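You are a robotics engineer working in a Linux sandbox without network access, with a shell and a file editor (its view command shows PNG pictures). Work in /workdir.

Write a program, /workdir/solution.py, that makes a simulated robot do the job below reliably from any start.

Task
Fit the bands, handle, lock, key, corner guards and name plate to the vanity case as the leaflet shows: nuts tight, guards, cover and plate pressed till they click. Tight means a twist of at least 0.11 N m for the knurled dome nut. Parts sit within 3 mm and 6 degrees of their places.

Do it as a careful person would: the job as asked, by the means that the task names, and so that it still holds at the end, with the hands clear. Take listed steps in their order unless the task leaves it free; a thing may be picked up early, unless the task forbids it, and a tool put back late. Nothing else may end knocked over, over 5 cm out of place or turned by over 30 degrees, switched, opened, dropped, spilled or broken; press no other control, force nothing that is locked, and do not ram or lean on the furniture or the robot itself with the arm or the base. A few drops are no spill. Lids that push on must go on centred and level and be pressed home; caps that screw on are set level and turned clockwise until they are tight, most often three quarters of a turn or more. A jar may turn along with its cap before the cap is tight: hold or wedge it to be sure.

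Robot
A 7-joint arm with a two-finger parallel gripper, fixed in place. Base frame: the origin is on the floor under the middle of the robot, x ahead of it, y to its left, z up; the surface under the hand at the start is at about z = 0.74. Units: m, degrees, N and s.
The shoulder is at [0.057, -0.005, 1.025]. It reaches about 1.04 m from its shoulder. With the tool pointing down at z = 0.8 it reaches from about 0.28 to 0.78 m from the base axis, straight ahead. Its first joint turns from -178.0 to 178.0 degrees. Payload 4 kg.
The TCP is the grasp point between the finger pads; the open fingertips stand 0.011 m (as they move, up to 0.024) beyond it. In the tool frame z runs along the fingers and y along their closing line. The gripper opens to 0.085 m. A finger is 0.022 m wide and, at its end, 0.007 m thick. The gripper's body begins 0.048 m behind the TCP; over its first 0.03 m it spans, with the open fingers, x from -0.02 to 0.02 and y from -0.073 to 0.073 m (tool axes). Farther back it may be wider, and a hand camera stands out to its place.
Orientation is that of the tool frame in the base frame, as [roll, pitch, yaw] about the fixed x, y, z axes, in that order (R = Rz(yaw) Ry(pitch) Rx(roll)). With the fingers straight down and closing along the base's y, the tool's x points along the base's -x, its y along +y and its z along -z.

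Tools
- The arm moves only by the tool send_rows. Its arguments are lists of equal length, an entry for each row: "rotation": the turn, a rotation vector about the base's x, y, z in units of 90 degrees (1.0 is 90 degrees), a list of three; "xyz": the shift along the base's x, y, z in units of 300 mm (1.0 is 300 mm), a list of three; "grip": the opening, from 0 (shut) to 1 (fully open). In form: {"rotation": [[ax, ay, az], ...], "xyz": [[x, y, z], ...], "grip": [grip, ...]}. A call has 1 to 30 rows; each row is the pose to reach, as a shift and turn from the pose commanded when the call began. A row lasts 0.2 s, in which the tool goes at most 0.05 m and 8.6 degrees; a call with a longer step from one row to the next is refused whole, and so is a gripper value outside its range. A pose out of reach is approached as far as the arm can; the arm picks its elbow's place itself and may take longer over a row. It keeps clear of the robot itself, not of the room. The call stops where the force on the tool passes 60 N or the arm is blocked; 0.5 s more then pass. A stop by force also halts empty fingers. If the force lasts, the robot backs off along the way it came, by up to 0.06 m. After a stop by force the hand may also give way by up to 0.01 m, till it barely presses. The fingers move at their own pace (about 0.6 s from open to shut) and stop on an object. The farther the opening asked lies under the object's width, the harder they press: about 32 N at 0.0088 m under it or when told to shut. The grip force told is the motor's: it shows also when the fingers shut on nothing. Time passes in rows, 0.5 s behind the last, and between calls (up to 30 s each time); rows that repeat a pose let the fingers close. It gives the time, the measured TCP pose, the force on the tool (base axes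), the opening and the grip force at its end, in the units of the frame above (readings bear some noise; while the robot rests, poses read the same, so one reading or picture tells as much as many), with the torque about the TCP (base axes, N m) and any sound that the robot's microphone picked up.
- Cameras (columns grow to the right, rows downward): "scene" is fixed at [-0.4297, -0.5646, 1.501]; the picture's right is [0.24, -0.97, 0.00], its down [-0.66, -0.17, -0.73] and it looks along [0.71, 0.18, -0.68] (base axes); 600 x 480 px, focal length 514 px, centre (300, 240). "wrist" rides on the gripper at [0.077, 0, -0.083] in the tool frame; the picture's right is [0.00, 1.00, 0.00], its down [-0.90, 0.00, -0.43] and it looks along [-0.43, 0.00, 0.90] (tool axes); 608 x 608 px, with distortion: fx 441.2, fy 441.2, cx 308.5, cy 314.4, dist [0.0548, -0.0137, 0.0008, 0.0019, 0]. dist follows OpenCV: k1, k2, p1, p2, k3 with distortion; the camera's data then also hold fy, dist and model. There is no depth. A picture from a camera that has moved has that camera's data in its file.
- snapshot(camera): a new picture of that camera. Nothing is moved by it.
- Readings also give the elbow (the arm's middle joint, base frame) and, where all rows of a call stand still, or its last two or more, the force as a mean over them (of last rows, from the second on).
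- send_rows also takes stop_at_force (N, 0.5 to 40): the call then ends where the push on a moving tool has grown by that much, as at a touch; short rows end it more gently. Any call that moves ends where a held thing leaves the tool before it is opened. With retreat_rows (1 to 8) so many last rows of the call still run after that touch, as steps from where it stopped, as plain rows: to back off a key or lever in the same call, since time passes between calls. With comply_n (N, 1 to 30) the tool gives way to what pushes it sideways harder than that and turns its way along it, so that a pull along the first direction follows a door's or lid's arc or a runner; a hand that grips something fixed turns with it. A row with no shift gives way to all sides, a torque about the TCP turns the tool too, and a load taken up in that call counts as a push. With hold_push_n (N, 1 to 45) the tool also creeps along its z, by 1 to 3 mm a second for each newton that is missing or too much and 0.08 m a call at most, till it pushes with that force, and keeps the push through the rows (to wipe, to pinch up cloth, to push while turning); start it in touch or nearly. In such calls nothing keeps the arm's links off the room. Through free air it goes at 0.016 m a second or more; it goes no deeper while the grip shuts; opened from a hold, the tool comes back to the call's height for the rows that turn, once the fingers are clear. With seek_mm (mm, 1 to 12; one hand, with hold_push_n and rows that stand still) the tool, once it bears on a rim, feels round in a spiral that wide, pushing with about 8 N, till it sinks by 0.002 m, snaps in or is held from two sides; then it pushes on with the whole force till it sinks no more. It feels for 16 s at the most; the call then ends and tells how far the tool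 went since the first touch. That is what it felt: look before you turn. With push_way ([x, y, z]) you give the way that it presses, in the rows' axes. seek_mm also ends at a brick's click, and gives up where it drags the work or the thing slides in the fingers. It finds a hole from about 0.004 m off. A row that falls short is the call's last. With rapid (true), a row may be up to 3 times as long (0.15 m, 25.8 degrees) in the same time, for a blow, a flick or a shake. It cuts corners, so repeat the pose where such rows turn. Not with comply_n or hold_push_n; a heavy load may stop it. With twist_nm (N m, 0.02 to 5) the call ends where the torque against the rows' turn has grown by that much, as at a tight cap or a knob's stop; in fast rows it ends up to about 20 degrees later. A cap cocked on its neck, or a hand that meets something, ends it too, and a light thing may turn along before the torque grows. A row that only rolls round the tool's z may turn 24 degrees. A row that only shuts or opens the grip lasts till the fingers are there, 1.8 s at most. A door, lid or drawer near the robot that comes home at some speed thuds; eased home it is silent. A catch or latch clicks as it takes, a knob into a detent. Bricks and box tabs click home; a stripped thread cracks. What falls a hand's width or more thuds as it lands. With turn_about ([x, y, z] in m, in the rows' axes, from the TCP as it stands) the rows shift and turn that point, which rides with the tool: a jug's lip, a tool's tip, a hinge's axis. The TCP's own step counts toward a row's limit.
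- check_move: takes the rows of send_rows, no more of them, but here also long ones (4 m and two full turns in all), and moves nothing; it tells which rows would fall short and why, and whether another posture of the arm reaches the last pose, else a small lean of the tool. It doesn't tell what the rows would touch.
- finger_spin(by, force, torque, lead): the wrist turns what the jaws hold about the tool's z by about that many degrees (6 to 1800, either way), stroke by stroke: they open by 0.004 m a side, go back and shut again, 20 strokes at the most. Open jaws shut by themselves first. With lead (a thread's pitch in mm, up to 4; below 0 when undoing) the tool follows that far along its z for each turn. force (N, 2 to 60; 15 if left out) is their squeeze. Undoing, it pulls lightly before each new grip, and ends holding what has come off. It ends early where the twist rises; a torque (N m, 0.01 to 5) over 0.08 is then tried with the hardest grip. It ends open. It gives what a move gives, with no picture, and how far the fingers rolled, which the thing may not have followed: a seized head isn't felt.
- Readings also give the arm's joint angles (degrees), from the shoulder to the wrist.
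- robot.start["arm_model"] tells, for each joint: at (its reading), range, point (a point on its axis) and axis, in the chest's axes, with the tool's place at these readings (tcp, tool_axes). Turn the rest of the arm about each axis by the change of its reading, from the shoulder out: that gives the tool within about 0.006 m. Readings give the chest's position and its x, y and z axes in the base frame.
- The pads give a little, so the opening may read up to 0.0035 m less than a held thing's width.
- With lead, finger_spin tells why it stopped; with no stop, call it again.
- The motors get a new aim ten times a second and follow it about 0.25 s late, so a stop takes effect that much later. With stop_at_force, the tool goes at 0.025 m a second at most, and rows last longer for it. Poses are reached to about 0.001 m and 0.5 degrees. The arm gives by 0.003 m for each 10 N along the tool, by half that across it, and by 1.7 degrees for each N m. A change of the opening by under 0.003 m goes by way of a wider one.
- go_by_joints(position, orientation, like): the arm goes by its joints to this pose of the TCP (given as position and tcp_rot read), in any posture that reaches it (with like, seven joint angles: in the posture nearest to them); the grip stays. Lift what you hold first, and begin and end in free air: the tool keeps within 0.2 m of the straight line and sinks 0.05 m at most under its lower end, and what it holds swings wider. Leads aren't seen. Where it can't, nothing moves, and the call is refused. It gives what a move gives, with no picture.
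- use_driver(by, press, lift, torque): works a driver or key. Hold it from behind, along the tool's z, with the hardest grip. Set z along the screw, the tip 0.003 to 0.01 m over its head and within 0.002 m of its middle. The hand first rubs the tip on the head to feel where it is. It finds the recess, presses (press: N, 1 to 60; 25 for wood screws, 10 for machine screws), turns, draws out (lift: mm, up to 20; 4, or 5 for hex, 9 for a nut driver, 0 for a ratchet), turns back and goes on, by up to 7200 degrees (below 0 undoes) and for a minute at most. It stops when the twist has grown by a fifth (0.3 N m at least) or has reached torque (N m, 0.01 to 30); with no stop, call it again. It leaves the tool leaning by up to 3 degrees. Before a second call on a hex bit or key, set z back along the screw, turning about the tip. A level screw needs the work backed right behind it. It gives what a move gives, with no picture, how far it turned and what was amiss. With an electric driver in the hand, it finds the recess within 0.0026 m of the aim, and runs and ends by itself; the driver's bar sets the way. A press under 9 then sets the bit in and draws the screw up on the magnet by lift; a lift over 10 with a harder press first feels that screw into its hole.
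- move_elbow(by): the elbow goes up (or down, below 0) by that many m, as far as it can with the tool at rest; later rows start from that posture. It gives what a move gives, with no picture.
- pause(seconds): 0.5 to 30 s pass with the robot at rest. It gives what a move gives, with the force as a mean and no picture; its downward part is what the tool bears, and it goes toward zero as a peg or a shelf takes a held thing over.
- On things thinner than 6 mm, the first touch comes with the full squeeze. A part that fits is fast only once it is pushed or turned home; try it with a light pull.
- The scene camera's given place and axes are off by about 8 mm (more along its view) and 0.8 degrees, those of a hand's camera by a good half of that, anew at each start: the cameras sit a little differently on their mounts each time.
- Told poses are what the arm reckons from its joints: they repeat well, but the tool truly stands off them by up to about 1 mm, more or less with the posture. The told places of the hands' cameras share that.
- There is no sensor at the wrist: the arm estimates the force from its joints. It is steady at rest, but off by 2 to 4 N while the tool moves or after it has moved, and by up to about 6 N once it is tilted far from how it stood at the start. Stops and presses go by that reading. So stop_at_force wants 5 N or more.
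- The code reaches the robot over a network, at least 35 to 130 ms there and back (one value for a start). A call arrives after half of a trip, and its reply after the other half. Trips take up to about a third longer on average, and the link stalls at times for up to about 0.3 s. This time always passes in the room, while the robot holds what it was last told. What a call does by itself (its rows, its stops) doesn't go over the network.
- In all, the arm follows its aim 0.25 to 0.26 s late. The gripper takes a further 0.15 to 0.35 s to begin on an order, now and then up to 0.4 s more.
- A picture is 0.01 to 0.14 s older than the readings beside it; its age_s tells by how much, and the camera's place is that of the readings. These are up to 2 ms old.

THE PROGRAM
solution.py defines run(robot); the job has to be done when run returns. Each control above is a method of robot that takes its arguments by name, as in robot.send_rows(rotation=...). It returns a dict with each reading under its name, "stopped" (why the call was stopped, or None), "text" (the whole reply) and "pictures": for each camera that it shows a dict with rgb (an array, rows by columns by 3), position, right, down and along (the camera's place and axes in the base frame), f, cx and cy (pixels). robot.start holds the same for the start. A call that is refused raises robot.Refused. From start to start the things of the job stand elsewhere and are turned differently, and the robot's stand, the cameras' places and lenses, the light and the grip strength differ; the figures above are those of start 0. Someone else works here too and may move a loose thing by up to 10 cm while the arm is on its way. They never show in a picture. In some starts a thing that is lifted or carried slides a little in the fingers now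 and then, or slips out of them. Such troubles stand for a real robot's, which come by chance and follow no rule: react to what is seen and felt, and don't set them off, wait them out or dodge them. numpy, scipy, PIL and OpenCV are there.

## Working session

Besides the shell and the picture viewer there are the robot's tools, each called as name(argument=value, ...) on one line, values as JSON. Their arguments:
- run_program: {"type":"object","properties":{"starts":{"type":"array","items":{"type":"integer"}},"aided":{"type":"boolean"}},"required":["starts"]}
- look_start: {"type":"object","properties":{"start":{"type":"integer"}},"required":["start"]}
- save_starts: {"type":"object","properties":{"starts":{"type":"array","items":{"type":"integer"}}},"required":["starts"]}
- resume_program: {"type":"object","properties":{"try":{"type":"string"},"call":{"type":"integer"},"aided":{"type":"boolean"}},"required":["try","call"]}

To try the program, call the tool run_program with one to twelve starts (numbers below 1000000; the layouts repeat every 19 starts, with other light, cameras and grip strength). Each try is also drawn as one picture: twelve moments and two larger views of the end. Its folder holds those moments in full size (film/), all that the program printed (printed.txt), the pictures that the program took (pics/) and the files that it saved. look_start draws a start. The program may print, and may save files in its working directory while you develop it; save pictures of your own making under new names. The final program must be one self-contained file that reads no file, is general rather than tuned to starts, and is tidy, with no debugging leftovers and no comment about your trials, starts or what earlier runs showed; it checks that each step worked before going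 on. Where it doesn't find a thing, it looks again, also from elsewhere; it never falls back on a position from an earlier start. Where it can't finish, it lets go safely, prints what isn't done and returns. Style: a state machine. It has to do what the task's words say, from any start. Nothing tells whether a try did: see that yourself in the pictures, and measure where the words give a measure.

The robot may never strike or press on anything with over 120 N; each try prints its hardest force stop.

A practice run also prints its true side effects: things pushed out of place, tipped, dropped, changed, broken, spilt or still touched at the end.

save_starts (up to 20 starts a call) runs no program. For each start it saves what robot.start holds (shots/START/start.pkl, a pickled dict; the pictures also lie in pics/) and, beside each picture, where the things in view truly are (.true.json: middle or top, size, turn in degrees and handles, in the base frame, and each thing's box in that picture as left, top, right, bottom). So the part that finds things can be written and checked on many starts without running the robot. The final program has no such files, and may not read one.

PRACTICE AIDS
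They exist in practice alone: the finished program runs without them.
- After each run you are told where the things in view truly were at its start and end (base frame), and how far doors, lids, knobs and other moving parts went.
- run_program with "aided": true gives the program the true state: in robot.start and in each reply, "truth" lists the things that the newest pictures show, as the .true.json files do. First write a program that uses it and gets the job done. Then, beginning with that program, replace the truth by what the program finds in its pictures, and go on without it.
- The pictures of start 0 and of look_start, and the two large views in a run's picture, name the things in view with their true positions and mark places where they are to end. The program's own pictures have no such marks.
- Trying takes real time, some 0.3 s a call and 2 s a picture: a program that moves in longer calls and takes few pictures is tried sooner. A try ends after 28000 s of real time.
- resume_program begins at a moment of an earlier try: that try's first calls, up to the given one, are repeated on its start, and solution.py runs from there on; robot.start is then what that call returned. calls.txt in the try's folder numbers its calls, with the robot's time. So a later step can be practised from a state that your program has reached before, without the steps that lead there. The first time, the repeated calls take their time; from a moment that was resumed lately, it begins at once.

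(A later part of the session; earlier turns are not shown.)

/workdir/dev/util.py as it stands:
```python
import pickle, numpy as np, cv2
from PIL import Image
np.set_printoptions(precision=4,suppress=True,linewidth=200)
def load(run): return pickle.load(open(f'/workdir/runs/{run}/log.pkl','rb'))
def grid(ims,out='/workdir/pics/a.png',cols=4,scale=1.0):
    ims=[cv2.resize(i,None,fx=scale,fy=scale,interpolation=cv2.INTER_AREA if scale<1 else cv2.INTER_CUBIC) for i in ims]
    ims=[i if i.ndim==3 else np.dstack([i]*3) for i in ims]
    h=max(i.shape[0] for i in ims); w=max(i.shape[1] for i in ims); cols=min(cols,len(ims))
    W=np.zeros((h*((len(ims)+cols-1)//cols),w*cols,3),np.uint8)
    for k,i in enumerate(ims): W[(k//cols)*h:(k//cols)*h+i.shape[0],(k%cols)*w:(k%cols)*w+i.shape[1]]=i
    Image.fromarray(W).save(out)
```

```bash
cd /workdir && cat src/e_arm.py
```

```text
# ---------------------------------------------------------------- the arm and what it may run into

SHOULDER = np.array([0.06, 0.0, 1.025])
UPPER_ARM, FOREARM, HAND_LENGTH = 0.4208, 0.3143, 0.3095
WRIST_REACH = (0.262, 0.718)
JOINT_LIMITS = np.array([170, 115, 170, 143, 150, 113, 163])
CAMERA_MOUNT = shift(0.077, 0, -0.083) @ turn("y", -25.47) @ turn("z", 90)
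WIDE_OPEN = 85.0
PAD_HALF_WIDTH, PAD_THICKNESS = 11.0, 6.7
ROBOT_STAND = Shape([lathe([(65, -290), (65, 60)], sides=12), slab(200, 200, -330, -285)], spacing=10)


def joints_for(T):
    """Joint angles with the elbow up for a pose of the tool, or None if it is out of easy reach."""
    wrist = T[:3, 3] - HAND_LENGTH * T[:3, 2] - SHOULDER
    d = np.linalg.norm(wrist)
    if not WRIST_REACH[0] < d < WRIST_REACH[1] or np.hypot(*wrist[:2]) < 0.17:
        return None
    q1 = heading(wrist)
    q2 = lean(wrist / d) - np.degrees(np.arccos((UPPER_ARM ** 2 - FOREARM ** 2 + d * d) / (2 * d * UPPER_ARM)))
    q4 = np.degrees(np.arccos((d * d - UPPER_ARM ** 2 - FOREARM ** 2) / (2 * UPPER_ARM * FOREARM)))
    forearm = turn("z", q1) @ turn("y", q2 + q4)
    hand = forearm[:3, :3].T @ T[:3, 2]
    q5, q6 = -heading(hand), lean(hand)
    flange = forearm @ turn("z", -q5) @ turn("y", q6)
    q = np.array([q1, q2, 0.0, q4, q5, q6, wrap(180 - heading(flange[:3, :3].T @ T[:3, 0]))])
    return q if q6 > 15 and np.all(np.abs(q) < JOINT_LIMITS) else None


def tool_at(q):
    return (shift(*SHOULDER) @ turn("z", q[0]) @ turn("y", q[1]) @ shift(z=UPPER_ARM)
            @ turn("z", -q[2]) @ turn("y", q[3]) @ shift(z=FOREARM)
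            @ turn("z", -q[4]) @ turn("y", q[5]) @ shift(z=HAND_LENGTH) @ turn("z", 180 - q[6]))


def raised(T, z):
    """The pose lifted to at least z, and drawn in or out as far as the arm needs for that."""
    T = moved(T, UP * max(z - T[2, 3], 0))
    wrist = T[:3, 3] - HAND_LENGTH * T[:3, 2] - SHOULDER
    out = unit(wrist * (1, 1, 0))
    for step in sorted(np.arange(-0.2, 0.12, 0.01), key=abs):
        if joints_for(moved(T, step * out)) is not None:
            return moved(T, step * out)
    return None


def fingertip(opening):
    """How far the fingertips stand beyond the TCP (mm)."""
    return np.sqrt(57.15 ** 2 - (opening / 2 - 5.5) ** 2) - 32.15


def finger_boxes(opening):
    """Pad, finger and links of either side in the tool's frame, as rows of x0, x1, y0, y1, z0, z1 (mm)."""
    tip, pad = fingertip(opening), opening / 2
    side = np.array([[-PAD_HALF_WIDTH, PAD_HALF_WIDTH, pad, pad + PAD_THICKNESS, tip - 38, tip],
                     [-7.5, 7.5, pad + 6, pad + 13, tip - 45, tip - 5],
                     [-14.5, 14.5, pad, pad + 20, -60, tip - 33],
                     [-19.5, 19.5, pad, pad + 34, -60, tip - 44]])
    return np.vstack([side, side[:, [0, 1, 3, 2, 4, 5]] * (1, 1, -1, -1, 1, 1)])


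HAND_BOXES = np.array([[-23, 23, -76, 76, -105, -45],       # the gripper's body
                       [-42, 42, -45, 45, -150, -76],       # its housing
                       [-50, 50, -50, 50, -365, -135],      # the wrist
                       [55, 106, -20, 20, -125, -72],       # the camera
                       [0, 82, -50, 50, -190, -118]])       # its bracket


@dataclass(eq=False)
class Thing:
    shape: Shape
    pose: np.ndarray

    @property
    def middle(self):
        return apply(self.pose, self.shape.middle)

    @property
    def planes(self):
        back = inv(self.pose)
        return [planes @ back for planes in self.shape.planes]


class Room:
    """The table and the things on it, as obstacles to the hand."""

    def __init__(self, table, things):
        self.table, self.things = table, things
        points = np.vstack([apply(thing.pose, thing.shape.point) for thing in things])
        self.points = points[np.unique(np.round(points / (2.5 * MM)), axis=0, return_index=True)[1]]
        self.blocks = np.array([planes for thing in things for planes in thing.planes if len(planes) == 6])

    def clearance(self, T, opening, load=None):
        """The least gap (mm) between the hand at T, with the corners of a load, and the obstacles."""
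        boxes = np.vstack([finger_boxes(opening), HAND_BOXES]) * MM
        if load is not None:
            boxes = np.vstack([boxes, np.c_[load.min(axis=0), load.max(axis=0)].ravel()])
        corners = apply(T, boxes[:, list(itertools.product((0, 1), (2, 3), (4, 5)))].reshape(-1, 3))
        least = min(corners[:, 2].min() - self.table, 0.05,
                    (self.blocks[..., :3] @ corners.T + self.blocks[..., 3:]).max(axis=1).min())
        low, high = boxes[:, ::2], boxes[:, 1::2]
        points = apply(inv(T), self.points)
        points = points[np.all((points > low.min(axis=0) - least) & (points < high.max(axis=0) + least), axis=1)]
        if least > 0 and len(points):
            least = min(least, np.maximum(low[:, None] - points, points - high[:, None]).max(axis=2).min())
        return least / MM

    def passable(self, path, opening, load, margin):
        """Whether a row of poses keeps the margin (mm), or near its ends not much less than they do."""
        ends = [(T, self.clearance(T, opening, load)) for T in (path[0], path[-1])]
        return all(self.clearance(T, opening, load)
                   >= min(margin, *(room - 0.3 * abs(room) + 4 * margin * gap(T, end)[0] for end, room in ends))
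                   for T in path[1:-1])


def screens(things, eye, middle, radius):
    """The solids of the things that may hide from the eye what lies within the radius of the middle."""
    sight = middle - eye
    found = []
    for thing in things:
        share = np.clip((thing.middle - eye) @ sight / (sight @ sight), 0, 1)
        if np.linalg.norm(eye + share * sight - thing.middle) < thing.shape.radius + radius:
            found += thing.planes
    return found


class Setback(Exception):
    """A step has not worked out."""


def straight(A, B, step=0.02, degrees=5.0):
    distance, angle = gap(A, B)
    n = int(np.ceil(max(distance / step, angle / degrees, 1)))
    return [between(A, B, k / n) for k in range(n + 1)]


def swing(q0, q1):
    n = int(np.abs(q1 - q0).max() / 2.5) + 1
    return [tool_at(q0 + (q1 - q0) * k / n) for k in range(n + 1)]


class Arm:
    def __init__(self, robot):
        self.robot = robot
        self.reading = robot.start
        self.aim, self.aim_age = self.pose, 3       # the commanded pose, and how many readings that rests on
        self.asked = WIDE_OPEN
        self.camera_error = np.eye(4)
        self.load = None

    @property
    def pose(self):
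        return pose(Rotation.from_euler("xyz", self.reading["tcp_rot"], degrees=True).as_matrix(),
                    self.reading["position"])

    @property
    def joints(self):
        return np.array(self.reading["joint angles"], float)

    @property
    def opening(self):
        return float(np.clip(self.reading["gripper_width"] / MM, 0, WIDE_OPEN))

    @property
    def force(self):
        return np.array(self.reading["wrist_force"], float)

    @property
    def stopped(self):
        return self.reading["stopped"] or ""

    def heard(self, *sounds):
        return any(sound in str(self.reading.get("heard", "")) for sound in sounds)

    def note(self, reading, aim=None):
        """Take a reply in. Where the robot has set its own aim, that is worked out from the readings."""
        self.reading = reading
        if aim is None or self.stopped or gap(aim, self.pose)[0] > 2 * MM or gap(aim, self.pose)[1] > 1.5:
            self.aim, self.aim_age = self.pose, 0
        else:
            self.aim_age += 1
            self.aim = between(aim, self.pose, 1 / self.aim_age)
        return not self.stopped

    def follow(self, path, **options):
        """Go through the poses; tell if nothing has stopped that."""
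        for first in range(0, len(path), 30):
            rows = path[first:first + 30]
            reading = self.robot.send_rows(
                rotation=[(rotvec(T @ inv(self.aim)) / (np.pi / 2)).tolist() for T in rows],
                xyz=[((T[:3, 3] - self.aim[:3, 3]) / 0.3).tolist() for T in rows],
                grip=[self.asked / WIDE_OPEN] * len(rows), **options)
            if not self.note(reading, None if "hold_push_n" in options else rows[-1]):
                return False
        return True

    def line(self, T, step=0.03):
        if not self.follow(straight(self.aim, T, step, 7.0)[1:]):
            raise Setback(self.stopped)

    def feel(self, T, force, step=0.002):
        """Creep toward a pose; tell if the hand has touched something on the way."""
        return not self.follow(straight(self.aim, T, step)[1:], stop_at_force=force)

    def push(self, force, rows=4, **options):
        self.follow([self.aim] * rows, hold_push_n=force, push_way=[0, 0, -1], **options)

    def grip(self, opening):
        self.asked = float(np.clip(opening, 0, WIDE_OPEN))
        self.follow([self.aim])

    def jump(self, T):
        """Swing the joints to a pose."""
        q = joints_for(T)
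        try:
            self.aim_age = 10
            self.note(self.robot.go_by_joints(
                position=T[:3, 3].tolist(), like=q.tolist(),
                orientation=Rotation.from_matrix(T[:3, :3]).as_euler("xyz", degrees=True).tolist()), T)
        except self.robot.Refused:
            self.follow(swing(self.joints, q)[1:])
        if self.stopped:
            raise Setback(self.stopped)

    def _short_way(self, A, B, room, margin=10):
        """Whether the joints can follow the straight way between two poses, and nothing is in it."""
        path = straight(A, B)
        joints = [joints_for(T) for T in path[1:]]
        if any(q is None for q in joints) or np.abs(np.diff(joints, axis=0)).max(initial=0) > 25:
            return False
        return room.passable(path, self.opening, self.load, margin)

    def _way_up(self, T, z, room):
        """Poses that lead from T up into free air."""
        for margin, back in itertools.product((10, 1), (0, 0.05, 0.1)):
            way = [T, T @ shift(z=-back), raised(T @ shift(z=-back), z)]
            if way[-1] is not None and all(self._short_way(A, B, room, margin)
                                           for A, B in zip(way, way[1:]) if gap(A, B)[0] > MM):
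                return way if room.clearance(way[-1], self.opening, self.load) > 40 else None
        return None

    def _route(self, goal, room):
        """The way up from here, the poses to swing through, and the way down to the goal."""
        for height in (0.17, 0.23, 0.30, 0.38):
            up, down = (self._way_up(T, room.table + height, room) for T in (self.aim, goal))
            if up is None or down is None:
                continue
            drawn_in = [tool_at(np.array([q[0], 14, 0, 76, 0, 90, q[6]])) for q in map(joints_for, (up[-1], down[-1]))]
            for stops in ([], drawn_in[:1], drawn_in[1:], drawn_in):
                route = [up[-1], *stops, down[-1]]
                if all(room.passable(swing(joints_for(A), joints_for(B)), self.opening, self.load, 40)
                       for A, B in zip(route, route[1:])):
                    return up, route[1:], down[::-1]
        raise Setback("there is no free way for the hand")

    def _through(self, poses):
        path = [T for A, B in zip([self.aim, *poses], poses) if gap(A, B)[0] > 0.2 * MM or gap(A, B)[1] > 0.1
                for T in straight(A, B, 0.03, 7.0)[1:]]
        if not self.follow(path):
            raise Setback(self.stopped)

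    def travel(self, goal, room):
        """Bring the tool to a pose through free air."""
        q = joints_for(goal)
        if q is None:
            raise Setback("the place is out of reach")
        down = [goal]
        if np.abs(q - self.joints).max() > 70 or not self._short_way(self.aim, goal, room):
            up, stops, down = self._route(goal, room)
            self._through(up)
            for T in stops:
                self.jump(T)
        self._through(down)
        distance, angle = gap(self.pose, goal)
        if distance > 5 * MM or angle > 3:
            raise Setback("the arm has fallen short of its aim")

    def look(self):
        """A new picture of the hand's camera, with the fingers left out."""
        view = View(self.robot.snapshot(camera="wrist")["pictures"]["wrist"])
        view.tool = pose((view.camera @ inv(CAMERA_MOUNT))[:3, :3], self.reading["position"])
        view.camera = view.tool @ CAMERA_MOUNT @ self.camera_error
        view.fingers = [apply(view.tool, box(*b) * MM) for b in finger_boxes(self.opening)]
        view.blank(view.fingers)
        return view
```

```bash
cd /workdir && cat src/g_find.py; cat dev/hooks.py dev/replay.py dev/shots.py dev/build.sh
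```

```text
# ---------------------------------------------------------------- finding the things on the table

WOOD_TINT = np.array([0.23, 0.42])
CELL = 0.01
FLOOR_GRID = np.dstack(np.meshgrid(np.arange(-0.8, 1.3, CELL), np.arange(-1.2, 1.2, CELL), 0.0))


def colour_cast(views):
    """How far the camera's colours are off, judged by the trays."""
    wood = np.hstack([view.tints()[:2, view.material("wood") & view.open > 0] for view in views])
    return np.median(wood, axis=1) - WOOD_TINT if wood.size > 20000 else np.zeros(2)


def floor_map(views, material, z):
    """For each cell of a level, the pictures that show the material there less those that show another, over all."""
    votes = counts = 0
    for view in views:
        pixels = view.project(FLOOR_GRID + z * UP)
        seen = view.shows(pixels)
        votes = votes + seen * (2.0 * view.shows(pixels, view.material(material)) - 1)
        counts = counts + seen
    return np.float32(votes / np.maximum(counts, 1))


def spot(views, material, level, inside, outside, count=1):
    """Rough poses at which the inside points (mm) of a big thing show its material and the outside ones don't."""
    maps = {z: floor_map(views, material, level + z * MM) for z in {*inside[:, 2], *outside[:, 2]}}
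    maps = {z: np.where(votes == 0, 0.2, (votes + 1) / 2) for z, votes in maps.items()}
    spins = np.arange(0, 360, 4)
    scores = np.zeros((len(spins), *FLOOR_GRID.shape[:2]), np.float32)
    for score, spin in zip(scores, spins):
        for points, weight in ((inside, 1.0), (outside, -0.6)):
            for (x, y, _), z in zip(np.round(apply(turn("z", spin), points) * MM / CELL).astype(int), points[:, 2]):
                score += np.roll(maps[z], (-y, -x), (0, 1)) * (weight / len(points))
    found = []
    for _ in range(count):
        k, row, column = np.unravel_index(scores.argmax(), scores.shape)
        found.append(Fit(shift(*FLOOR_GRID[row, column, :2], level) @ turn("z", spins[k]), scores.max()))
        scores[:, np.linalg.norm(FLOOR_GRID - FLOOR_GRID[row, column], axis=2) < 0.24] = -1
    return found


def spot_oblong(views, material, level, length, width, count=1):
    steps = np.linspace(-1, 1, 5)
    lattice = np.array([[a, b, 0] for a in steps for b in steps])
    rim = lattice[np.abs(lattice).max(axis=1) == 1]
    return spot(views, material, level, lattice * (length / 2 - 10, width / 2 - 10, 0),
                rim * (length / 2 + 10, width / 2 + 10, 0), count)


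def best_views(shape, T, views, count):
    """The pictures that show the most of a thing."""
    lengths = [view.outline(shape, T)[3].sum() for view in views]
    return [views[i] for i in np.argsort(lengths)[::-1][:count] if lengths[i] > 0.3 * max(lengths)]


def home_in(shape, views, guesses, radius, sigma, slack=5):
    """The best fit of a big thing that is within the radius of one of the guesses."""
    views = best_views(shape, guesses[0], views, 3)
    starts = search(shape, views[0], guesses, radius, slack) if views else []
    fits = [fit(shape, views, start.pose, sigma, (12, 8, 8, 5, 3, 2)) for start in starts]
    return max(fits, key=lambda f: f.score, default=Fit(guesses[0]))


def find_case(views, table):
    rough, = spot_oblong(views, "red", table + CASE_SIZE[2] * MM, *CASE_SIZE[:2])
    guesses = [rough.pose @ turn("z", a + b) for a in (0, 180) for b in range(-12, 13, 2)]
    return home_in(CASE, views, guesses, 0.04, leeway(10, 10, 0.5, 3))


def find_leaflet(views, table):
    def on_board(places):
        return apply(LEAFLET_LEAN, [(0, y, z) for y, z in places]).round()

    heights = (10, 60, 120, 180, 240)
    inside = on_board(itertools.product(np.linspace(-200, 200, 13), heights))
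    outside = np.vstack([on_board(itertools.product((-230, 230), heights)), [(-20, y, 0) for y in range(-200, 201, 50)]])
    rough, = spot(views, "paper", table, inside, outside)
    traced = [view.traced(view.material("print")) for view in views]
    guesses = [rough.pose @ turn("z", a) for a in range(-10, 11, 2)]
    found = home_in(LEAFLET, traced, guesses, 0.03, leeway(20, 1, 0.1, 3), 9)
    return [Thing(LEAFLET_STAND, found.pose if found.score > 0.3 else rough.pose)] if rough.score > 0.2 else []


def find_trays(views, table):
    trays = []
    for rough in spot_oblong(views, "wood", table + 9 * MM, *np.ptp(BOARD, axis=0)[:2], count=2):
        guesses = [moved(rough.pose, -9 * MM * UP) @ turn("z", a + b) for a in (0, 180) for b in range(-6, 7, 2)]
        fits = [(home_in(shape, views, guesses, 0.025, leeway(10, 0.5, 0.1, 3)), shape) for shape in (RAIL_TRAY, BLOCK_TRAY)]
        found, shape = max(fits, key=lambda item: item[0].score)
        if found.score > 0.4:
            trays.append(Thing(shape, found.pose))
    return trays


def hand_eye(views, cases):
    """How the hand's camera sits off its told place, and the case's pose, from the case as each picture has it."""
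    seen = [inv(view.camera) @ T for view, T in zip(views, cases)]
    level = shift(*cases[0][:3, 3]) @ turn("z", heading(cases[0][:3, 0]))

    def misses(x):
        errors = [inv(level @ nudge(x[6:])) @ view.tool @ CAMERA_MOUNT @ nudge(x[:6]) @ C for view, C in zip(views, seen)]
        return np.r_[np.ravel([np.r_[E[:3, 3], rotvec(E)] / leeway(0.3, 0.3, 0.1, 0.05) for E in errors]),
                     x / np.r_[leeway(5, 8, 0.5, 0.5), leeway(50, 50, 0.15, 5)]]

    x = least_squares(misses, np.zeros(12), x_scale=1e-3, loss="soft_l1").x
    return nudge(x[:6]), level @ nudge(x[6:])


@dataclass(eq=False)
class Part(Thing):
    kind: Kind = None
    score: float = 0.0
    failed: list = field(default_factory=list)      # the grasps that have not worked
    set_aside: int = 0                              # how often it has been put down to be taken anew


@dataclass
class Blot:
    """A patch of one material in a picture."""
    view: View
    pixels: tuple
    place: np.ndarray
    size: float
    area: float     # mm squared

    def lies_on(self, things):
        solids = [apply(thing.pose, solid) for thing in things for solid in thing.shape.solids]
        return self.view.cover_of(solids)[self.pixels].mean() > 0.2


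class Table:
    """What is known of the things on the table."""

    def __init__(self, case):
        self.case = Thing(CASE_BODY, case)
        self.level = case[2, 3] - CASE_SIZE[2] * MM
        self.trays, self.loose, self.fitted = [], [], []
        self.fixtures = [Thing(ROBOT_STAND, shift(*SHOULDER))]
        self.bare = None

    def mounted(self):
        return [Thing(part.shape, self.case.pose @ part.pose) for part in self.fitted]

    def room(self, without=None):
        things = [self.case, *self.fixtures, *self.trays, *self.loose, *self.mounted()]
        return Room(self.level, [thing for thing in things if thing is not without])

    def unblocked(self, views, middle, radius, without=None):
        """The pictures that face a place, with all that may stand before it as screens."""
        things = [t for t in (self.case, *self.fixtures, *self.loose, *self.mounted()) if t is not without]
        return [view.screened(screens(things, view.eye, middle, radius)) for view in views
                if view.shows(view.project(middle + ring(radius / 2, 0, sides=6))).any()]

    def ground(self, place):
        """The height of what a thing at that place would lie on."""
        for thing, top in ((self.case, CASE_SIZE[2]), *((tray, 9) for tray in self.trays)):
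            if depth_outside(thing.planes[0], np.r_[place[:2], self.level + 4 * MM]) < 0:
                return self.level + top * MM
        return self.level

    def merit(self, kind, views, found):
        """How well a fit explains the pictures: by its edges, and by filling a patch of its material."""
        fill, overlap = [], []
        for view in views:
            cover = view.cover_of([apply(found.pose, solid) for solid in kind.shape.solids]) & view.open
            patch = view.material(kind.material)
            both = np.count_nonzero(cover & patch)
            around = cv2.dilate(cover, np.ones((15, 15), np.uint8)) & patch
            fill.append(both / (np.count_nonzero(cover) + 1))
            overlap.append(both / (np.count_nonzero(cover | around) + 1))
        corners = apply(found.pose, kind.shape.corners)
        sunk = max(self.level - corners[:, 2].min(), -depth_outside(self.case.planes[0], corners).min())
        return (2 * found.score + max(overlap)) / 3 * min(max(fill) / 0.6, 1) - max(sunk / MM - 4, 0) / 30

    def match(self, kind, views, place, radius, without=None, hint=None, lead=None):
        """The best fit of a kind of part lying within the radius of a place."""
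        views = self.unblocked(views, place, kind.shape.radius + radius, without)
        foot = shift(*place[:2], self.ground(place))
        views = best_views(kind.shape, foot @ kind.lying(0, 0), views, 3)
        if not views:
            return Fit(foot)
        lead = lead or views[0]
        step = min(15, round(0.3 / kind.shape.radius))
        slack = 2 * round(0.0016 * lead.focal[0] / np.linalg.norm(lead.eye - place)) + 1
        starts = [] if hint is None else [hint]
        for rests, count in ((kind.rests[:1], 2), (kind.rests[1:], 3)):
            guesses = [foot @ turn("z", a) @ kind.lying(tilt, side) for tilt, side in rests
                       for a in range(0, 360 if tilt % 180 else int(kind.symmetry) or 1, step)]
            starts += [start.pose for start in search(kind.shape, lead, guesses, radius, slack, count)]
        fits = [fit(kind.shape, views, T, leeway(6, 6, 6, 8), (10, 8, 5, 3, 2)) for T in starts]
        for found in fits:
            unusual = lean(found.pose[:3, 2]) > kind.rests[0][0] + 35
            found.score = self.merit(kind, views, found) - 0.04 * unusual
        return max(fits, key=lambda f: f.score, default=Fit(foot))

    def refine(self, part, views, guess):
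        """The pose of a loose part, taken to lie flat unless the pictures speak against it."""
        views = self.unblocked(views, part.middle, part.shape.radius, part)
        free = fit(part.shape, views, guess, leeway(2, 2, 4, 4), (5, 3, 2, 2))
        ups = [twin[2, :3] for rest in part.kind.rests for twin in part.kind.twins(part.kind.lying(*rest))]
        up = free.pose[:3, :3] @ max(ups, key=lambda up: up @ free.pose[2, :3])
        middle = shift(*apply(free.pose, part.shape.middle))
        level = middle @ nudge(np.r_[0, 0, 0, np.cross(up, UP)]) @ inv(middle) @ free.pose
        flat = fit(part.shape, views, level, leeway(2, 2, 0.02, 4), (4, 3, 2))
        dbg("refine", free, flat)  #DBG
        shot(views[0], [(part.shape, free.pose)], "refine")  #DBG
        return flat if lean(up) < 7 and flat.score > free.score - 0.025 else free

    def blots(self, views, material):
        """The patches of a material that no known thing accounts for."""
        known = [apply(t.pose, s) for t in (*self.fixtures, *self.loose, *self.mounted()) for s in t.shape.solids]
        known += [apply(self.case.pose, solid) for solid in CASE_TRIM]
        found = []
        for view in views:
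            ahead = [solid for solid in known if apply(inv(view.camera), solid)[:, 2].max() > 0.05]
            mask = view.material(material) & (1 - cv2.dilate(view.cover_of(ahead), np.ones((7, 7), np.uint8)))
            count, labels, stats, centres = cv2.connectedComponentsWithStats(mask)
            for k in range(1, count):
                place = view.on_level(centres[k], self.case.pose[2, 3] + 0.008)
                if self.ground(place) < self.level + 0.05:
                    place = view.on_level(centres[k], self.level + 0.015)
                scale = np.linalg.norm(place - view.eye) / view.focal[0]
                size, area = np.hypot(*stats[k, 2:4]) * scale, stats[k, 4] * (scale / MM) ** 2
                if area > 90 and size < 0.35 and self.over_table(place):
                    cut = np.any(cv2.dilate(np.uint8(labels == k), None) > view.open)
                    found.append((scale + cut, Blot(view, np.nonzero(labels == k), place, size, area)))
        return [blot for _, blot in sorted(found, key=lambda item: item[0])]

    def over_table(self, place):
        near = np.linalg.norm(FLOOR_GRID[..., :2] - place[:2], axis=2) < 0.05
        within_reach = np.linalg.norm((place - SHOULDER)[:2]) < 1.0
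        return within_reach and (self.ground(place) > self.level or self.bare[near].mean() > 0.15)

    def free_spots(self, part):
        """A few places within easy reach where there is room for the part and the hand, with their costs."""
        inland = cv2.erode(np.uint8(self.bare), np.ones((9, 9), np.uint8)) > 0
        for tray in self.trays:
            inland |= depth_outside(tray.planes[0], FLOOR_GRID + (self.level + 4 * MM) * UP) < 0
        standing = np.vstack([apply(t.pose, t.shape.corners) for t in (self.case, *self.trays, *self.fixtures[1:])])
        rim = ConvexHull(standing[:, :2]).equations
        inland &= (FLOOR_GRID[..., :2] @ rim[:, :2].T + rim[:, 2]).max(axis=2) < -0.05
        cells = FLOOR_GRID[inland] + (self.level + 4 * MM) * UP
        points = self.room(part).points
        space = cKDTree(points[:, :2]).query(cells[:, :2])[0] - part.shape.radius
        walls = cKDTree(points[points[:, 2] > self.level + 0.06, :2]).query(cells[:, :2])[0]
        for thing in (self.case, *self.fixtures):
            space[depth_outside(thing.planes[0], cells) < 0] = 0
        reach = np.linalg.norm((cells - SHOULDER)[:, :2], axis=1)
        cost = ((reach - 0.5) / 0.16) ** 2 + 0.02 / np.maximum(space, 1e-4) + (0.07 / (walls + 1e-4)) ** 2
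        spots = []
        while len(spots) < 3 and cost.min(initial=9) < 5:
            cell = cells[cost.argmin()]
            spots.append((np.r_[cell[:2], self.ground(cell)], cost.min()))
            cost[np.linalg.norm(cells - cell, axis=1) < 0.09] = 9
        return spots

    def missing(self, kind):
        return (sum(k is kind for k, _ in LEAFLET_STEPS)
                - sum(part.kind is kind for part in self.loose + self.fitted))

    def take_stock(self, views):
        """Add the parts that show in the pictures and are not yet known."""
        for tray in self.trays:
            if tray.shape is BLOCK_TRAY and self.missing(KEY) > 0:
                stand = tray.pose @ seat(*KEY_STAND, 9)
                found = fit(KEY.shape, [view.screened(tray.planes) for view in views], stand, leeway(1.5, 0.5, 2, 2), (4, 3, 2))
                if found.score > 0.25 and found.length > 40:
                    self.loose.append(Part(KEY.shape, found.pose, KEY, found.score))
        for material in ("brass", "dark", "leather", "steel"):
            kinds = [kind for kind in dict.fromkeys(k for k, _ in LEAFLET_STEPS[len(self.fitted):]) if kind.material == material]
            if any(self.missing(kind) > 0 for kind in kinds):
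                tried = []
                while self.recognise(views, kinds, self.blots(views, material), tried):
                    pass
        self.loose.sort(key=lambda part: part.score)
        for part in list(self.loose):
            if self.missing(part.kind) < 0:
                self.loose.remove(part)

    def recognise(self, views, kinds, blots, tried):
        """Add the parts that the blots turn out to be, and note the places of the other blots as tried."""
        new = []
        for blot in blots:
            if blot.lies_on(new) or sum(np.linalg.norm(blot.place - place) < 0.02 for place in tried) > 1:
                continue
            fits = [(self.match(kind, views, blot.place, min(abs(blot.size / 2 - kind.shape.radius) + 0.015, 0.08),
                                lead=blot.view), kind)
                    for kind in kinds if blot.area > 0.12 * (kind.shape.radius / MM) ** 2]
            found, kind = max(fits, key=lambda item: item[0].score, default=(Fit(None), None))
            if found.score > RECOGNISED and all(np.linalg.norm(apply(found.pose, kind.shape.middle) - part.middle) > 0.012
                                                for part in self.loose):
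                new.append(Part(kind.shape, found.pose, kind, found.score))
                self.loose.append(new[-1])
            else:
                tried.append(blot.place)
        return new


RECOGNISED = 0.5




import pickle, time as _time, traceback
np.set_printoptions(precision=3, suppress=True, linewidth=200)
_LOG = {"f": None, "n": 0, "t": 0.0, "shots": 0, "dir": "."}
def _fmt(x):
    if isinstance(x, Fit): return "Fit(%.2f %d %s)" % (x.score, x.length, _fmt(x.pose))
    if isinstance(x, Part): return "\n   <%s %.2f %s>" % (x.kind.name, x.score, _fmt(x.pose))
    if isinstance(x, np.ndarray) and x.shape == (4, 4):
        if gap(x, np.eye(4))[1] < 20: return "[%.2f %.2f %.2f | %.1f %.1f %.1f]" % (*x[:3, 3] * 1000, *np.degrees(rotvec(x)))
        return "[%.1f %.1f %.1f y%.1f t%.1f]" % (*x[:3, 3] * 1000, heading(x[:3, 0]), lean(x[:3, 2]))
    if isinstance(x, float): return "%.3f" % x
    if isinstance(x, (tuple, list)): return "(" + " ".join(map(_fmt, x)) + ")"
    return str(x)
def dbg(*a, show=False):
    line = "%d %.0fs " % (_LOG["n"], _LOG["t"]) + " ".join(map(_fmt, a))
    if _LOG["f"]: _LOG["f"].write(line + "\n"); _LOG["f"].flush()
    elif _LOG.get("print"): print(line)
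def shot(view, items, tag):
    if not _LOG["f"]: return
    outs = [view.outline(s, T)[1] for s, T in items]
    px = view.project(apply(items[0][1], items[0][0].corners)).clip(0, 608); c = (px.min(0) + px.max(0)) / 2; r = np.ptp(px, axis=0).max() / 2 + 25
    k = 250 / r; M = np.array([[k, 0, 250 - c[0] * k], [0, k, 250 - c[1] * k]]); im = cv2.warpAffine(view.rgb, M, (500, 500), flags=cv2.INTER_CUBIC)
    for p, col in zip(outs, [(0, 255, 255), (255, 0, 255), (0, 0, 255)] * 9):
        for q in p @ M[:, :2].T + M[:, 2]: cv2.circle(im, (int(q[0] * 16), int(q[1] * 16)), 12, col, -1, cv2.LINE_AA, 4)
    cv2.putText(im, "%d %s" % (_LOG["n"], tag), (3, 16), 0, 0.55, (255, 255, 255), 1, cv2.LINE_AA)
    _LOG.setdefault("ims", []).append((_LOG["n"], tag, cv2.imencode(".jpg", im)[1]))
class _Spy:
    def __init__(s, robot): s.r = robot; s.start = robot.start; s.Refused = robot.Refused; s.calls = [("start", {}, s.slim(robot.start))]
    def slim(s, r):
        r = dict(r); r["pictures"] = {c: {k: v for k, v in p.items() if k != "rgb"} for c, p in (r.get("pictures") or {}).items()}; return r
    def __getattr__(s, name):
        def call(**kw):
            try: r = getattr(s.r, name)(**kw)
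            except s.Refused as e: s.calls.append((name, kw, str(e))); dbg("   REFUSED", name, e); raise
            s.calls.append((name, kw, s.slim(r))); _LOG["n"] += 1; _LOG["t"] = r.get("time", _LOG["t"])
            if "position" in r:
                dbg("   .", name, len(kw.get("grip", [])), {k: v for k, v in kw.items() if k not in ("rotation", "xyz", "grip", "position", "orientation", "like")} or "",
                    "w%.1f" % (r["gripper_width"] * 1000), "F", np.array(r["wrist_force"]).round(1), "Mz", r["wrist_torque"][2], "z%.1f" % (r["position"][2] * 1000), "q", ",".join("%d" % x for x in r["joint angles"]), (r["stopped"] or "")[8:70],
                    *["%s=%s" % (k, v) for k, v in r.items() if k not in s.start and not k.startswith(("joints allow", "stopped", "mean force")) and k not in ("stopped", "text", "truth")])
            return r
        return call
def keep(job, name):
    import io
    names = {id(v): k for k, v in globals().items() if isinstance(v, (Shape, Kind))}
    names.update({id(v.shape): k + ".shape" for k, v in globals().items() if isinstance(v, Kind)})
    memo = {}
    def plain(x):
        if id(x) in memo: return memo[id(x)]
        if id(x) in names or isinstance(x, (View, _Spy)): return x
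        if isinstance(x, (list, tuple)): o = memo[id(x)] = type(x)(map(plain, x)); return o
        if isinstance(x, (Job, Arm, Table, Thing, Grasp, Pinch, Fit)):
            o = memo[id(x)] = {"__c": type(x).__name__}; o.update({k: plain(v) for k, v in vars(x).items()}); return o
        return x
    class P(pickle.Pickler):
        def persistent_id(s, x): return "-" if isinstance(x, (View, _Spy, Enum, Exception)) else names.get(id(x))
    if _LOG["f"]: b = io.BytesIO(); P(b).dump(plain(job)); _LOG.setdefault("states", []).append((_LOG["n"], name, b.getvalue()))
def run(robot):
    _LOG["f"] = open("log.txt", "w"); spy = _Spy(robot); t = _time.process_time()
    try: Job(spy).run()
    except Exception: dbg(traceback.format_exc()); print(traceback.format_exc()[-400:])
    dbg("cpu", _time.process_time() - t)
    pickle.dump(spy.calls, open("calls.pkl", "wb")); pickle.dump(_LOG.get("ims", []), open("shots.pkl", "wb")); pickle.dump(_LOG.get("states", []), open("states.pkl", "wb"))
"replay(run, upto) -> Job after the recorded calls; pictures come from the run's pics/"
from lib import *
import lib, sys
class End(BaseException): pass
def calls_of(run):
    C=pickle.load(open(f'/workdir/runs/{run}/calls.pkl','rb')); files=[f for f in sorted(glob.glob(f'/workdir/runs/{run}/pics/*.png'),key=lambda f:int(os.path.basename(f).split('_')[0])) if '/000_' not in f]
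    for c,f in zip([c for c in C if c[0]=='snapshot'],files): c[2]['file']=f
    return C
def withpic(c):
    r=dict(c[2]); cam=c[1]['camera']; r['pictures']={cam:dict(r['pictures'][cam],rgb=np.array(Image.open(r['file']).convert('RGB')))}; return r
class Fake:
    class Refused(Exception): pass
    def __init__(s,run,upto=10**9): s.C=calls_of(run); s.start=s.C[0][2]; s.i=0; s.n=0; s.upto=upto
    def __getattr__(s,name):
        def call(**kw):
            s.i+=1
            if s.i>=len(s.C) or s.n>=s.upto: raise End()
            c=s.C[s.i]
            if c[0]!=name: print('diverged at',s.n,name,c[0]); raise End()
            if isinstance(c[2],str): raise s.Refused(c[2])
            s.n+=1; lib._LOG['n']=s.n
            return withpic(c) if name=='snapshot' else c[2]
        return call
class Unp(pickle.Unpickler):
    def persistent_load(s,k): return None if k=='-' else eval(k,vars(lib))
def state(run,n):
    "the job as it stood at the last change of state at or before call n; job.V(k) is the view taken as call k"
    import io
    S=[x for x in pickle.load(open(f'/workdir/runs/{run}/states.pkl','rb')) if x[0]<=n][-1]; d=Unp(io.BytesIO(S[2])).load(); memo={}
    def build(x):
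        if id(x) in memo: return memo[id(x)]
        if isinstance(x,dict) and '__c' in x:
            o=memo[id(x)]=object.__new__(getattr(lib,x['__c'])); o.__dict__.update({k:build(v) for k,v in x.items() if k!='__c'}); return o
        if isinstance(x,(list,tuple)): o=memo[id(x)]=type(x)(map(build,x)); return o
        return x
    job=build(d); C=[c for c in calls_of(run) if not isinstance(c[2],str)]
    def V(k):
        class R:
            start=[c[2] for c in C[:k] if 'position' in c[2]][-1]
            def snapshot(s,camera): return withpic(C[k])
        a=Arm(R()); a.camera_error=job.arm.camera_error; v=a.look(); v.balance(job.cast); return v
    job.V=V; job.C=C; job.shots=[k for k,c in enumerate(C) if c[0]=='snapshot' and c[1]['camera']=='wrist']; job.at=S[:2]; lib._LOG['print']=True
    return job
"shots.py run tag|all first last [scale]"
from util import *
import sys
S=[s for r in sys.argv[1].split(',') for s in pickle.load(open(f'runs/{r}/shots.pkl','rb'))]; a,b=map(int,sys.argv[3:5]); k=float(sys.argv[5]) if len(sys.argv)>5 else .6
grid([cv2.imdecode(i,1) for n,t,i in S if a<=n<=b and sys.argv[2] in(t,'all')],cols=int(1550/500/k),scale=k)
#!/bin/bash
# build.sh dev|final
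cd /workdir
if [ "$1" = final ]; then cat src/*.py | grep -v '#DBG' > solution.py; else cat src/*.py dev/hooks.py $2 > solution.py; fi
python3 -m py_compile solution.py && wc -l solution.py
```

```bash
cd /workdir && tail -12 runs/008_start0/log.txt | cut -c1-200; echo; grep -A3 "at grasp" runs/008_start0/log.txt | cut -c1-160; tail -8 runs/008_start6/log.txt | cut -c1-200; ls runs/008_start0 runs/008_start0/film | head -40
```

```text
280 512s    . send_rows 4  w40.3 F [ 1.4 -0.4  0.6] Mz 0.070 z817.8 q -3,42,1,88,-1,48,-38 
281 512s refine Fit(0.54 6811 [579.0 -40.7 758.6 y46.3 t0.1]) Fit(0.54 6809 [579.0 -40.8 758.5 y46.3 t0.0])
281 512s before grasp Fit(0.54 6809 [579.0 -40.8 758.5 y46.3 t0.0]) (0.767 2803.100)
282 513s    . send_rows 1  w40.3 F [ 1.3 -0.2 -0.3] Mz 0.030 z798.9 q -3,44,1,89,-1,45,-38 
283 514s    . send_rows 4 {'stop_at_force': 10} w40.3 F [ 0.5 -0.7 -0.4] Mz 0.140 z783.6 q -3,45,1,90,-1,43,-38 
283 514s at grasp [-0.51 0.39 -0.00 | -0.0 0.2 -0.0]
284 515s    . send_rows 1  w18.5 F [ 0.1 -0.8  4. ] Mz 0.040 z786.3 q -4,45,1,90,-1,44,-37 
285 517s    . send_rows 4  w18.5 F [ 0.7 -1.1  0.2] Mz 0.190 z813.8 q -4,42,1,89,-1,48,-37 
285 517s SETBACK PICK the band is not in the fingers
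285 517s == RECOVER band
285 517s == FINISH band
285 517s cpu 95.081

45 107s at grasp [-0.22 -0.18 0.09 | -0.1 0.0 0.0]
46 108s    . send_rows 1  w18.8 F [ 0.4 -0.8  0.9] Mz 0.100 z785.8 q -84,71,2,30,8,71,-6 
47 110s    . send_rows 4  w18.8 F [ 0.4 -1.  -0.2] Mz -0.120 z816.2 q -84,70,2,28,8,75,-5 
47 110s == SET_ASIDE corner guard
--
67 147s at grasp [0.15 -0.04 0.57 | 0.0 0.0 -0.0]
68 148s    . send_rows 1  w18.8 F [0.4 0.1 1.8] Mz -0.030 z777.7 q -106,62,-2,71,-40,69,132 
69 150s    . send_rows 4  w18.8 F [ 0.8  0.4 -0.5] Mz -0.070 z807.9 q -106,59,-2,71,-39,71,130 
69 150s == PLACE corner guard
--
102 208s at grasp [-0.12 -0.00 0.08 | 0.0 -0.1 -0.1]
103 210s    . send_rows 1  w18.8 F [-1.6 -1.4  0. ] Mz 0.170 z774.9 q -99,60,0,61,0,78,34 
104 211s    . send_rows 4  w18.8 F [ 0.4 -2.1 -0.7] Mz 0.200 z804.5 q -99,58,0,60,0,81,34 
104 211s == PLACE corner guard
--
137 264s at grasp [-0.34 0.36 0.51 | -0.1 0.1 -0.1]
138 265s    . send_rows 1  w18.8 F [ 0.8 -0.4  0.3] Mz 0.030 z775.5 q -69,70,0,36,10,67,59 
139 267s    . send_rows 4  w18.8 F [ 1.5 -0.1 -1.2] Mz -0.020 z806.2 q -69,68,0,34,9,70,60 
139 267s == SET_ASIDE corner guard
--
159 303s at grasp [-0.05 0.16 -0.12 | 0.1 0.0 0.0]
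160 304s    . send_rows 1  w18.8 F [2.3 1.3 1. ] Mz -0.280 z782.6 q -110,54,-1,97,-69,51,-36 
161 305s    . send_rows 4  w18.8 F [0.5 0.6 0.5] Mz -0.210 z812.6 q -109,51,0,97,-67,53,-40 
161 305s == PLACE corner guard
--
198 368s at grasp [0.36 -0.44 0.20 | 0.1 0.0 0.1]
199 370s    . send_rows 1  w18.8 F [ 0.1 -2.3  0.1] Mz -0.010 z786.0 q -89,51,1,76,3,56,35 
200 371s    . send_rows 4  w18.8 F [-0.4 -1.9 -0.4] Mz 0.090 z816.1 q -90,48,1,75,3,60,35 
200 371s == SET_ASIDE corner guard
--
218 399s at grasp [-0.19 -0.21 0.16 | -0.1 0.1 0.2]
219 400s    . send_rows 1  w18.8 F [2.2 2.2 1.1] Mz -0.500 z779.5 q -102,59,1,132,-145,72,-140 
220 401s    . send_rows 4  w18.8 F [2.7 2.  0.3] Mz -0.450 z809.7 q -102,54,1,134,-144,68,-142 
220 401s == PLACE corner guard
--
255 467s at grasp [-0.18 0.04 0.22 | -0.1 -0.0 -0.2]
256 469s    . send_rows 1  w28.1 F [ 1.  -0.6 -0.4] Mz 0.110 z783.5 q -9,42,0,97,0,39,-33 
257 470s    . send_rows 4  w28.1 F [ 1.6 -0.5 -0.3] Mz 0.040 z813.5 q -9,39,0,96,0,43,-33 
257 470s == PLACE band
--
283 514s at grasp [-0.51 0.39 -0.00 | -0.0 0.2 -0.0]
284 515s    . send_rows 1  w18.5 F [ 0.1 -0.8  4. ] Mz 0.040 z786.3 q -4,45,1,90,-1,44,-37 
285 517s    . send_rows 4  w18.5 F [ 0.7 -1.1  0.2] Mz 0.190 z813.8 q -4,42,1,89,-1,48,-37 
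285 517s SETBACK PICK the band is not in the fingers
223 394s    . send_rows 4 {'stop_at_force': 10} w39.6 F [ 1.  -1.1 -1.5] Mz 0.170 z782.8 q -9,53,-19,77,19,53,-59 
223 394s at grasp [0.17 -0.58 0.25 | -0.2 -0.0 -0.0]
224 395s    . send_rows 1  w17.7 F [0.9 0.8 2.5] Mz -0.030 z785.3 q -9,52,-19,77,19,53,-59 
225 397s    . send_rows 4  w17.7 F [ 1.5  0.5 -0.6] Mz -0.150 z813.1 q -9,50,-20,76,18,56,-58 
225 397s SETBACK PICK the band is not in the fingers
225 397s == RECOVER band
225 397s == FINISH band
225 397s cpu 88.422
runs/008_start0:
calls.pkl
calls.txt
film
film.png
log.txt
pics
printed.txt
shots.pkl
solution.py
states.pkl

runs/008_start0/film:
00_0s.png
01_23s.png
02_46s.png
03_103s.png
04_123s.png
05_166s.png
06_198s.png
07_247s.png
08_294s.png
09_366s.png
10_432s.png
11_517s.png
```

```bash
cd /workdir && python3 -c "
import json,glob
for s in (0,6):
  for f in glob.glob(f'shots/{s}/pics/*scene.true.json')+glob.glob(f'shots/{s}/*scene.true.json'):
    d=json.load(open(f)); 
    for t in (d if isinstance(d,list) else d['things']):
      if 'band' in t['name'] or 'saddle' in t['name']: print(s,t)
" | cut -c1-300; ls runs/008_start0/pics | tail -5; ./py dev/shots.py 008_start0 refine 245 290 0.9; cat runs/008_start0/printed.txt | tail -20 | cut -c1-300
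```

```text
0 {'name': 'tan leather band', 'centre': [0.578, -0.041, 0.76], 'size': [0.028, 0.17, 0.004], 'yaw': -134.0, 'tilt': 0, 'foot_top_z': [0.758, 0.762], 'box': [162, 144, 228, 171]}
0 {'name': 'tan leather band', 'centre': [0.536, -0.084, 0.76], 'size': [0.028, 0.17, 0.004], 'yaw': -134.0, 'tilt': 0, 'foot_top_z': [0.758, 0.762], 'box': [172, 155, 238, 183]}
0 {'name': 'steel handle saddle', 'centre': [0.638, -0.175, 0.762], 'size': [0.022, 0.078, 0.008], 'yaw': -134.0, 'tilt': 0, 'foot_top_z': [0.758, 0.766], 'box': [237, 143, 268, 158]}
0 {'name': 'steel handle saddle', 'centre': [0.676, -0.135, 0.762], 'size': [0.022, 0.078, 0.008], 'yaw': -134.0, 'tilt': 0, 'foot_top_z': [0.758, 0.766], 'box': [228, 133, 258, 148]}
6 {'name': 'tan leather band', 'centre': [0.631, 0.012, 0.76], 'size': [0.028, 0.17, 0.004], 'yaw': -135.0, 'tilt': 0, 'foot_top_z': [0.758, 0.762], 'box': [142, 131, 200, 171]}
6 {'name': 'tan leather band', 'centre': [0.589, -0.03, 0.76], 'size': [0.028, 0.17, 0.004], 'yaw': -135.0, 'tilt': 0, 'foot_top_z': [0.758, 0.762], 'box': [154, 144, 213, 185]}
6 {'name': 'steel handle saddle', 'centre': [0.689, -0.123, 0.762], 'size': [0.022, 0.078, 0.008], 'yaw': -135.0, 'tilt': 0, 'foot_top_z': [0.758, 0.766], 'box': [210, 125, 238, 146]}
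6 {'name': 'steel handle saddle', 'centre': [0.728, -0.084, 0.762], 'size': [0.022, 0.078, 0.008], 'yaw': -135.0, 'tilt': 0, 'foot_top_z': [0.758, 0.766], 'box': [198, 115, 225, 134]}
311_wrist.png
313_wrist.json
313_wrist.png
319_wrist.json
319_wrist.png
Not done: band, saddle, saddle, handle, bridge, bridge, nut, nut, nut, nut, lock barrel, name plate, lock cover, key
```

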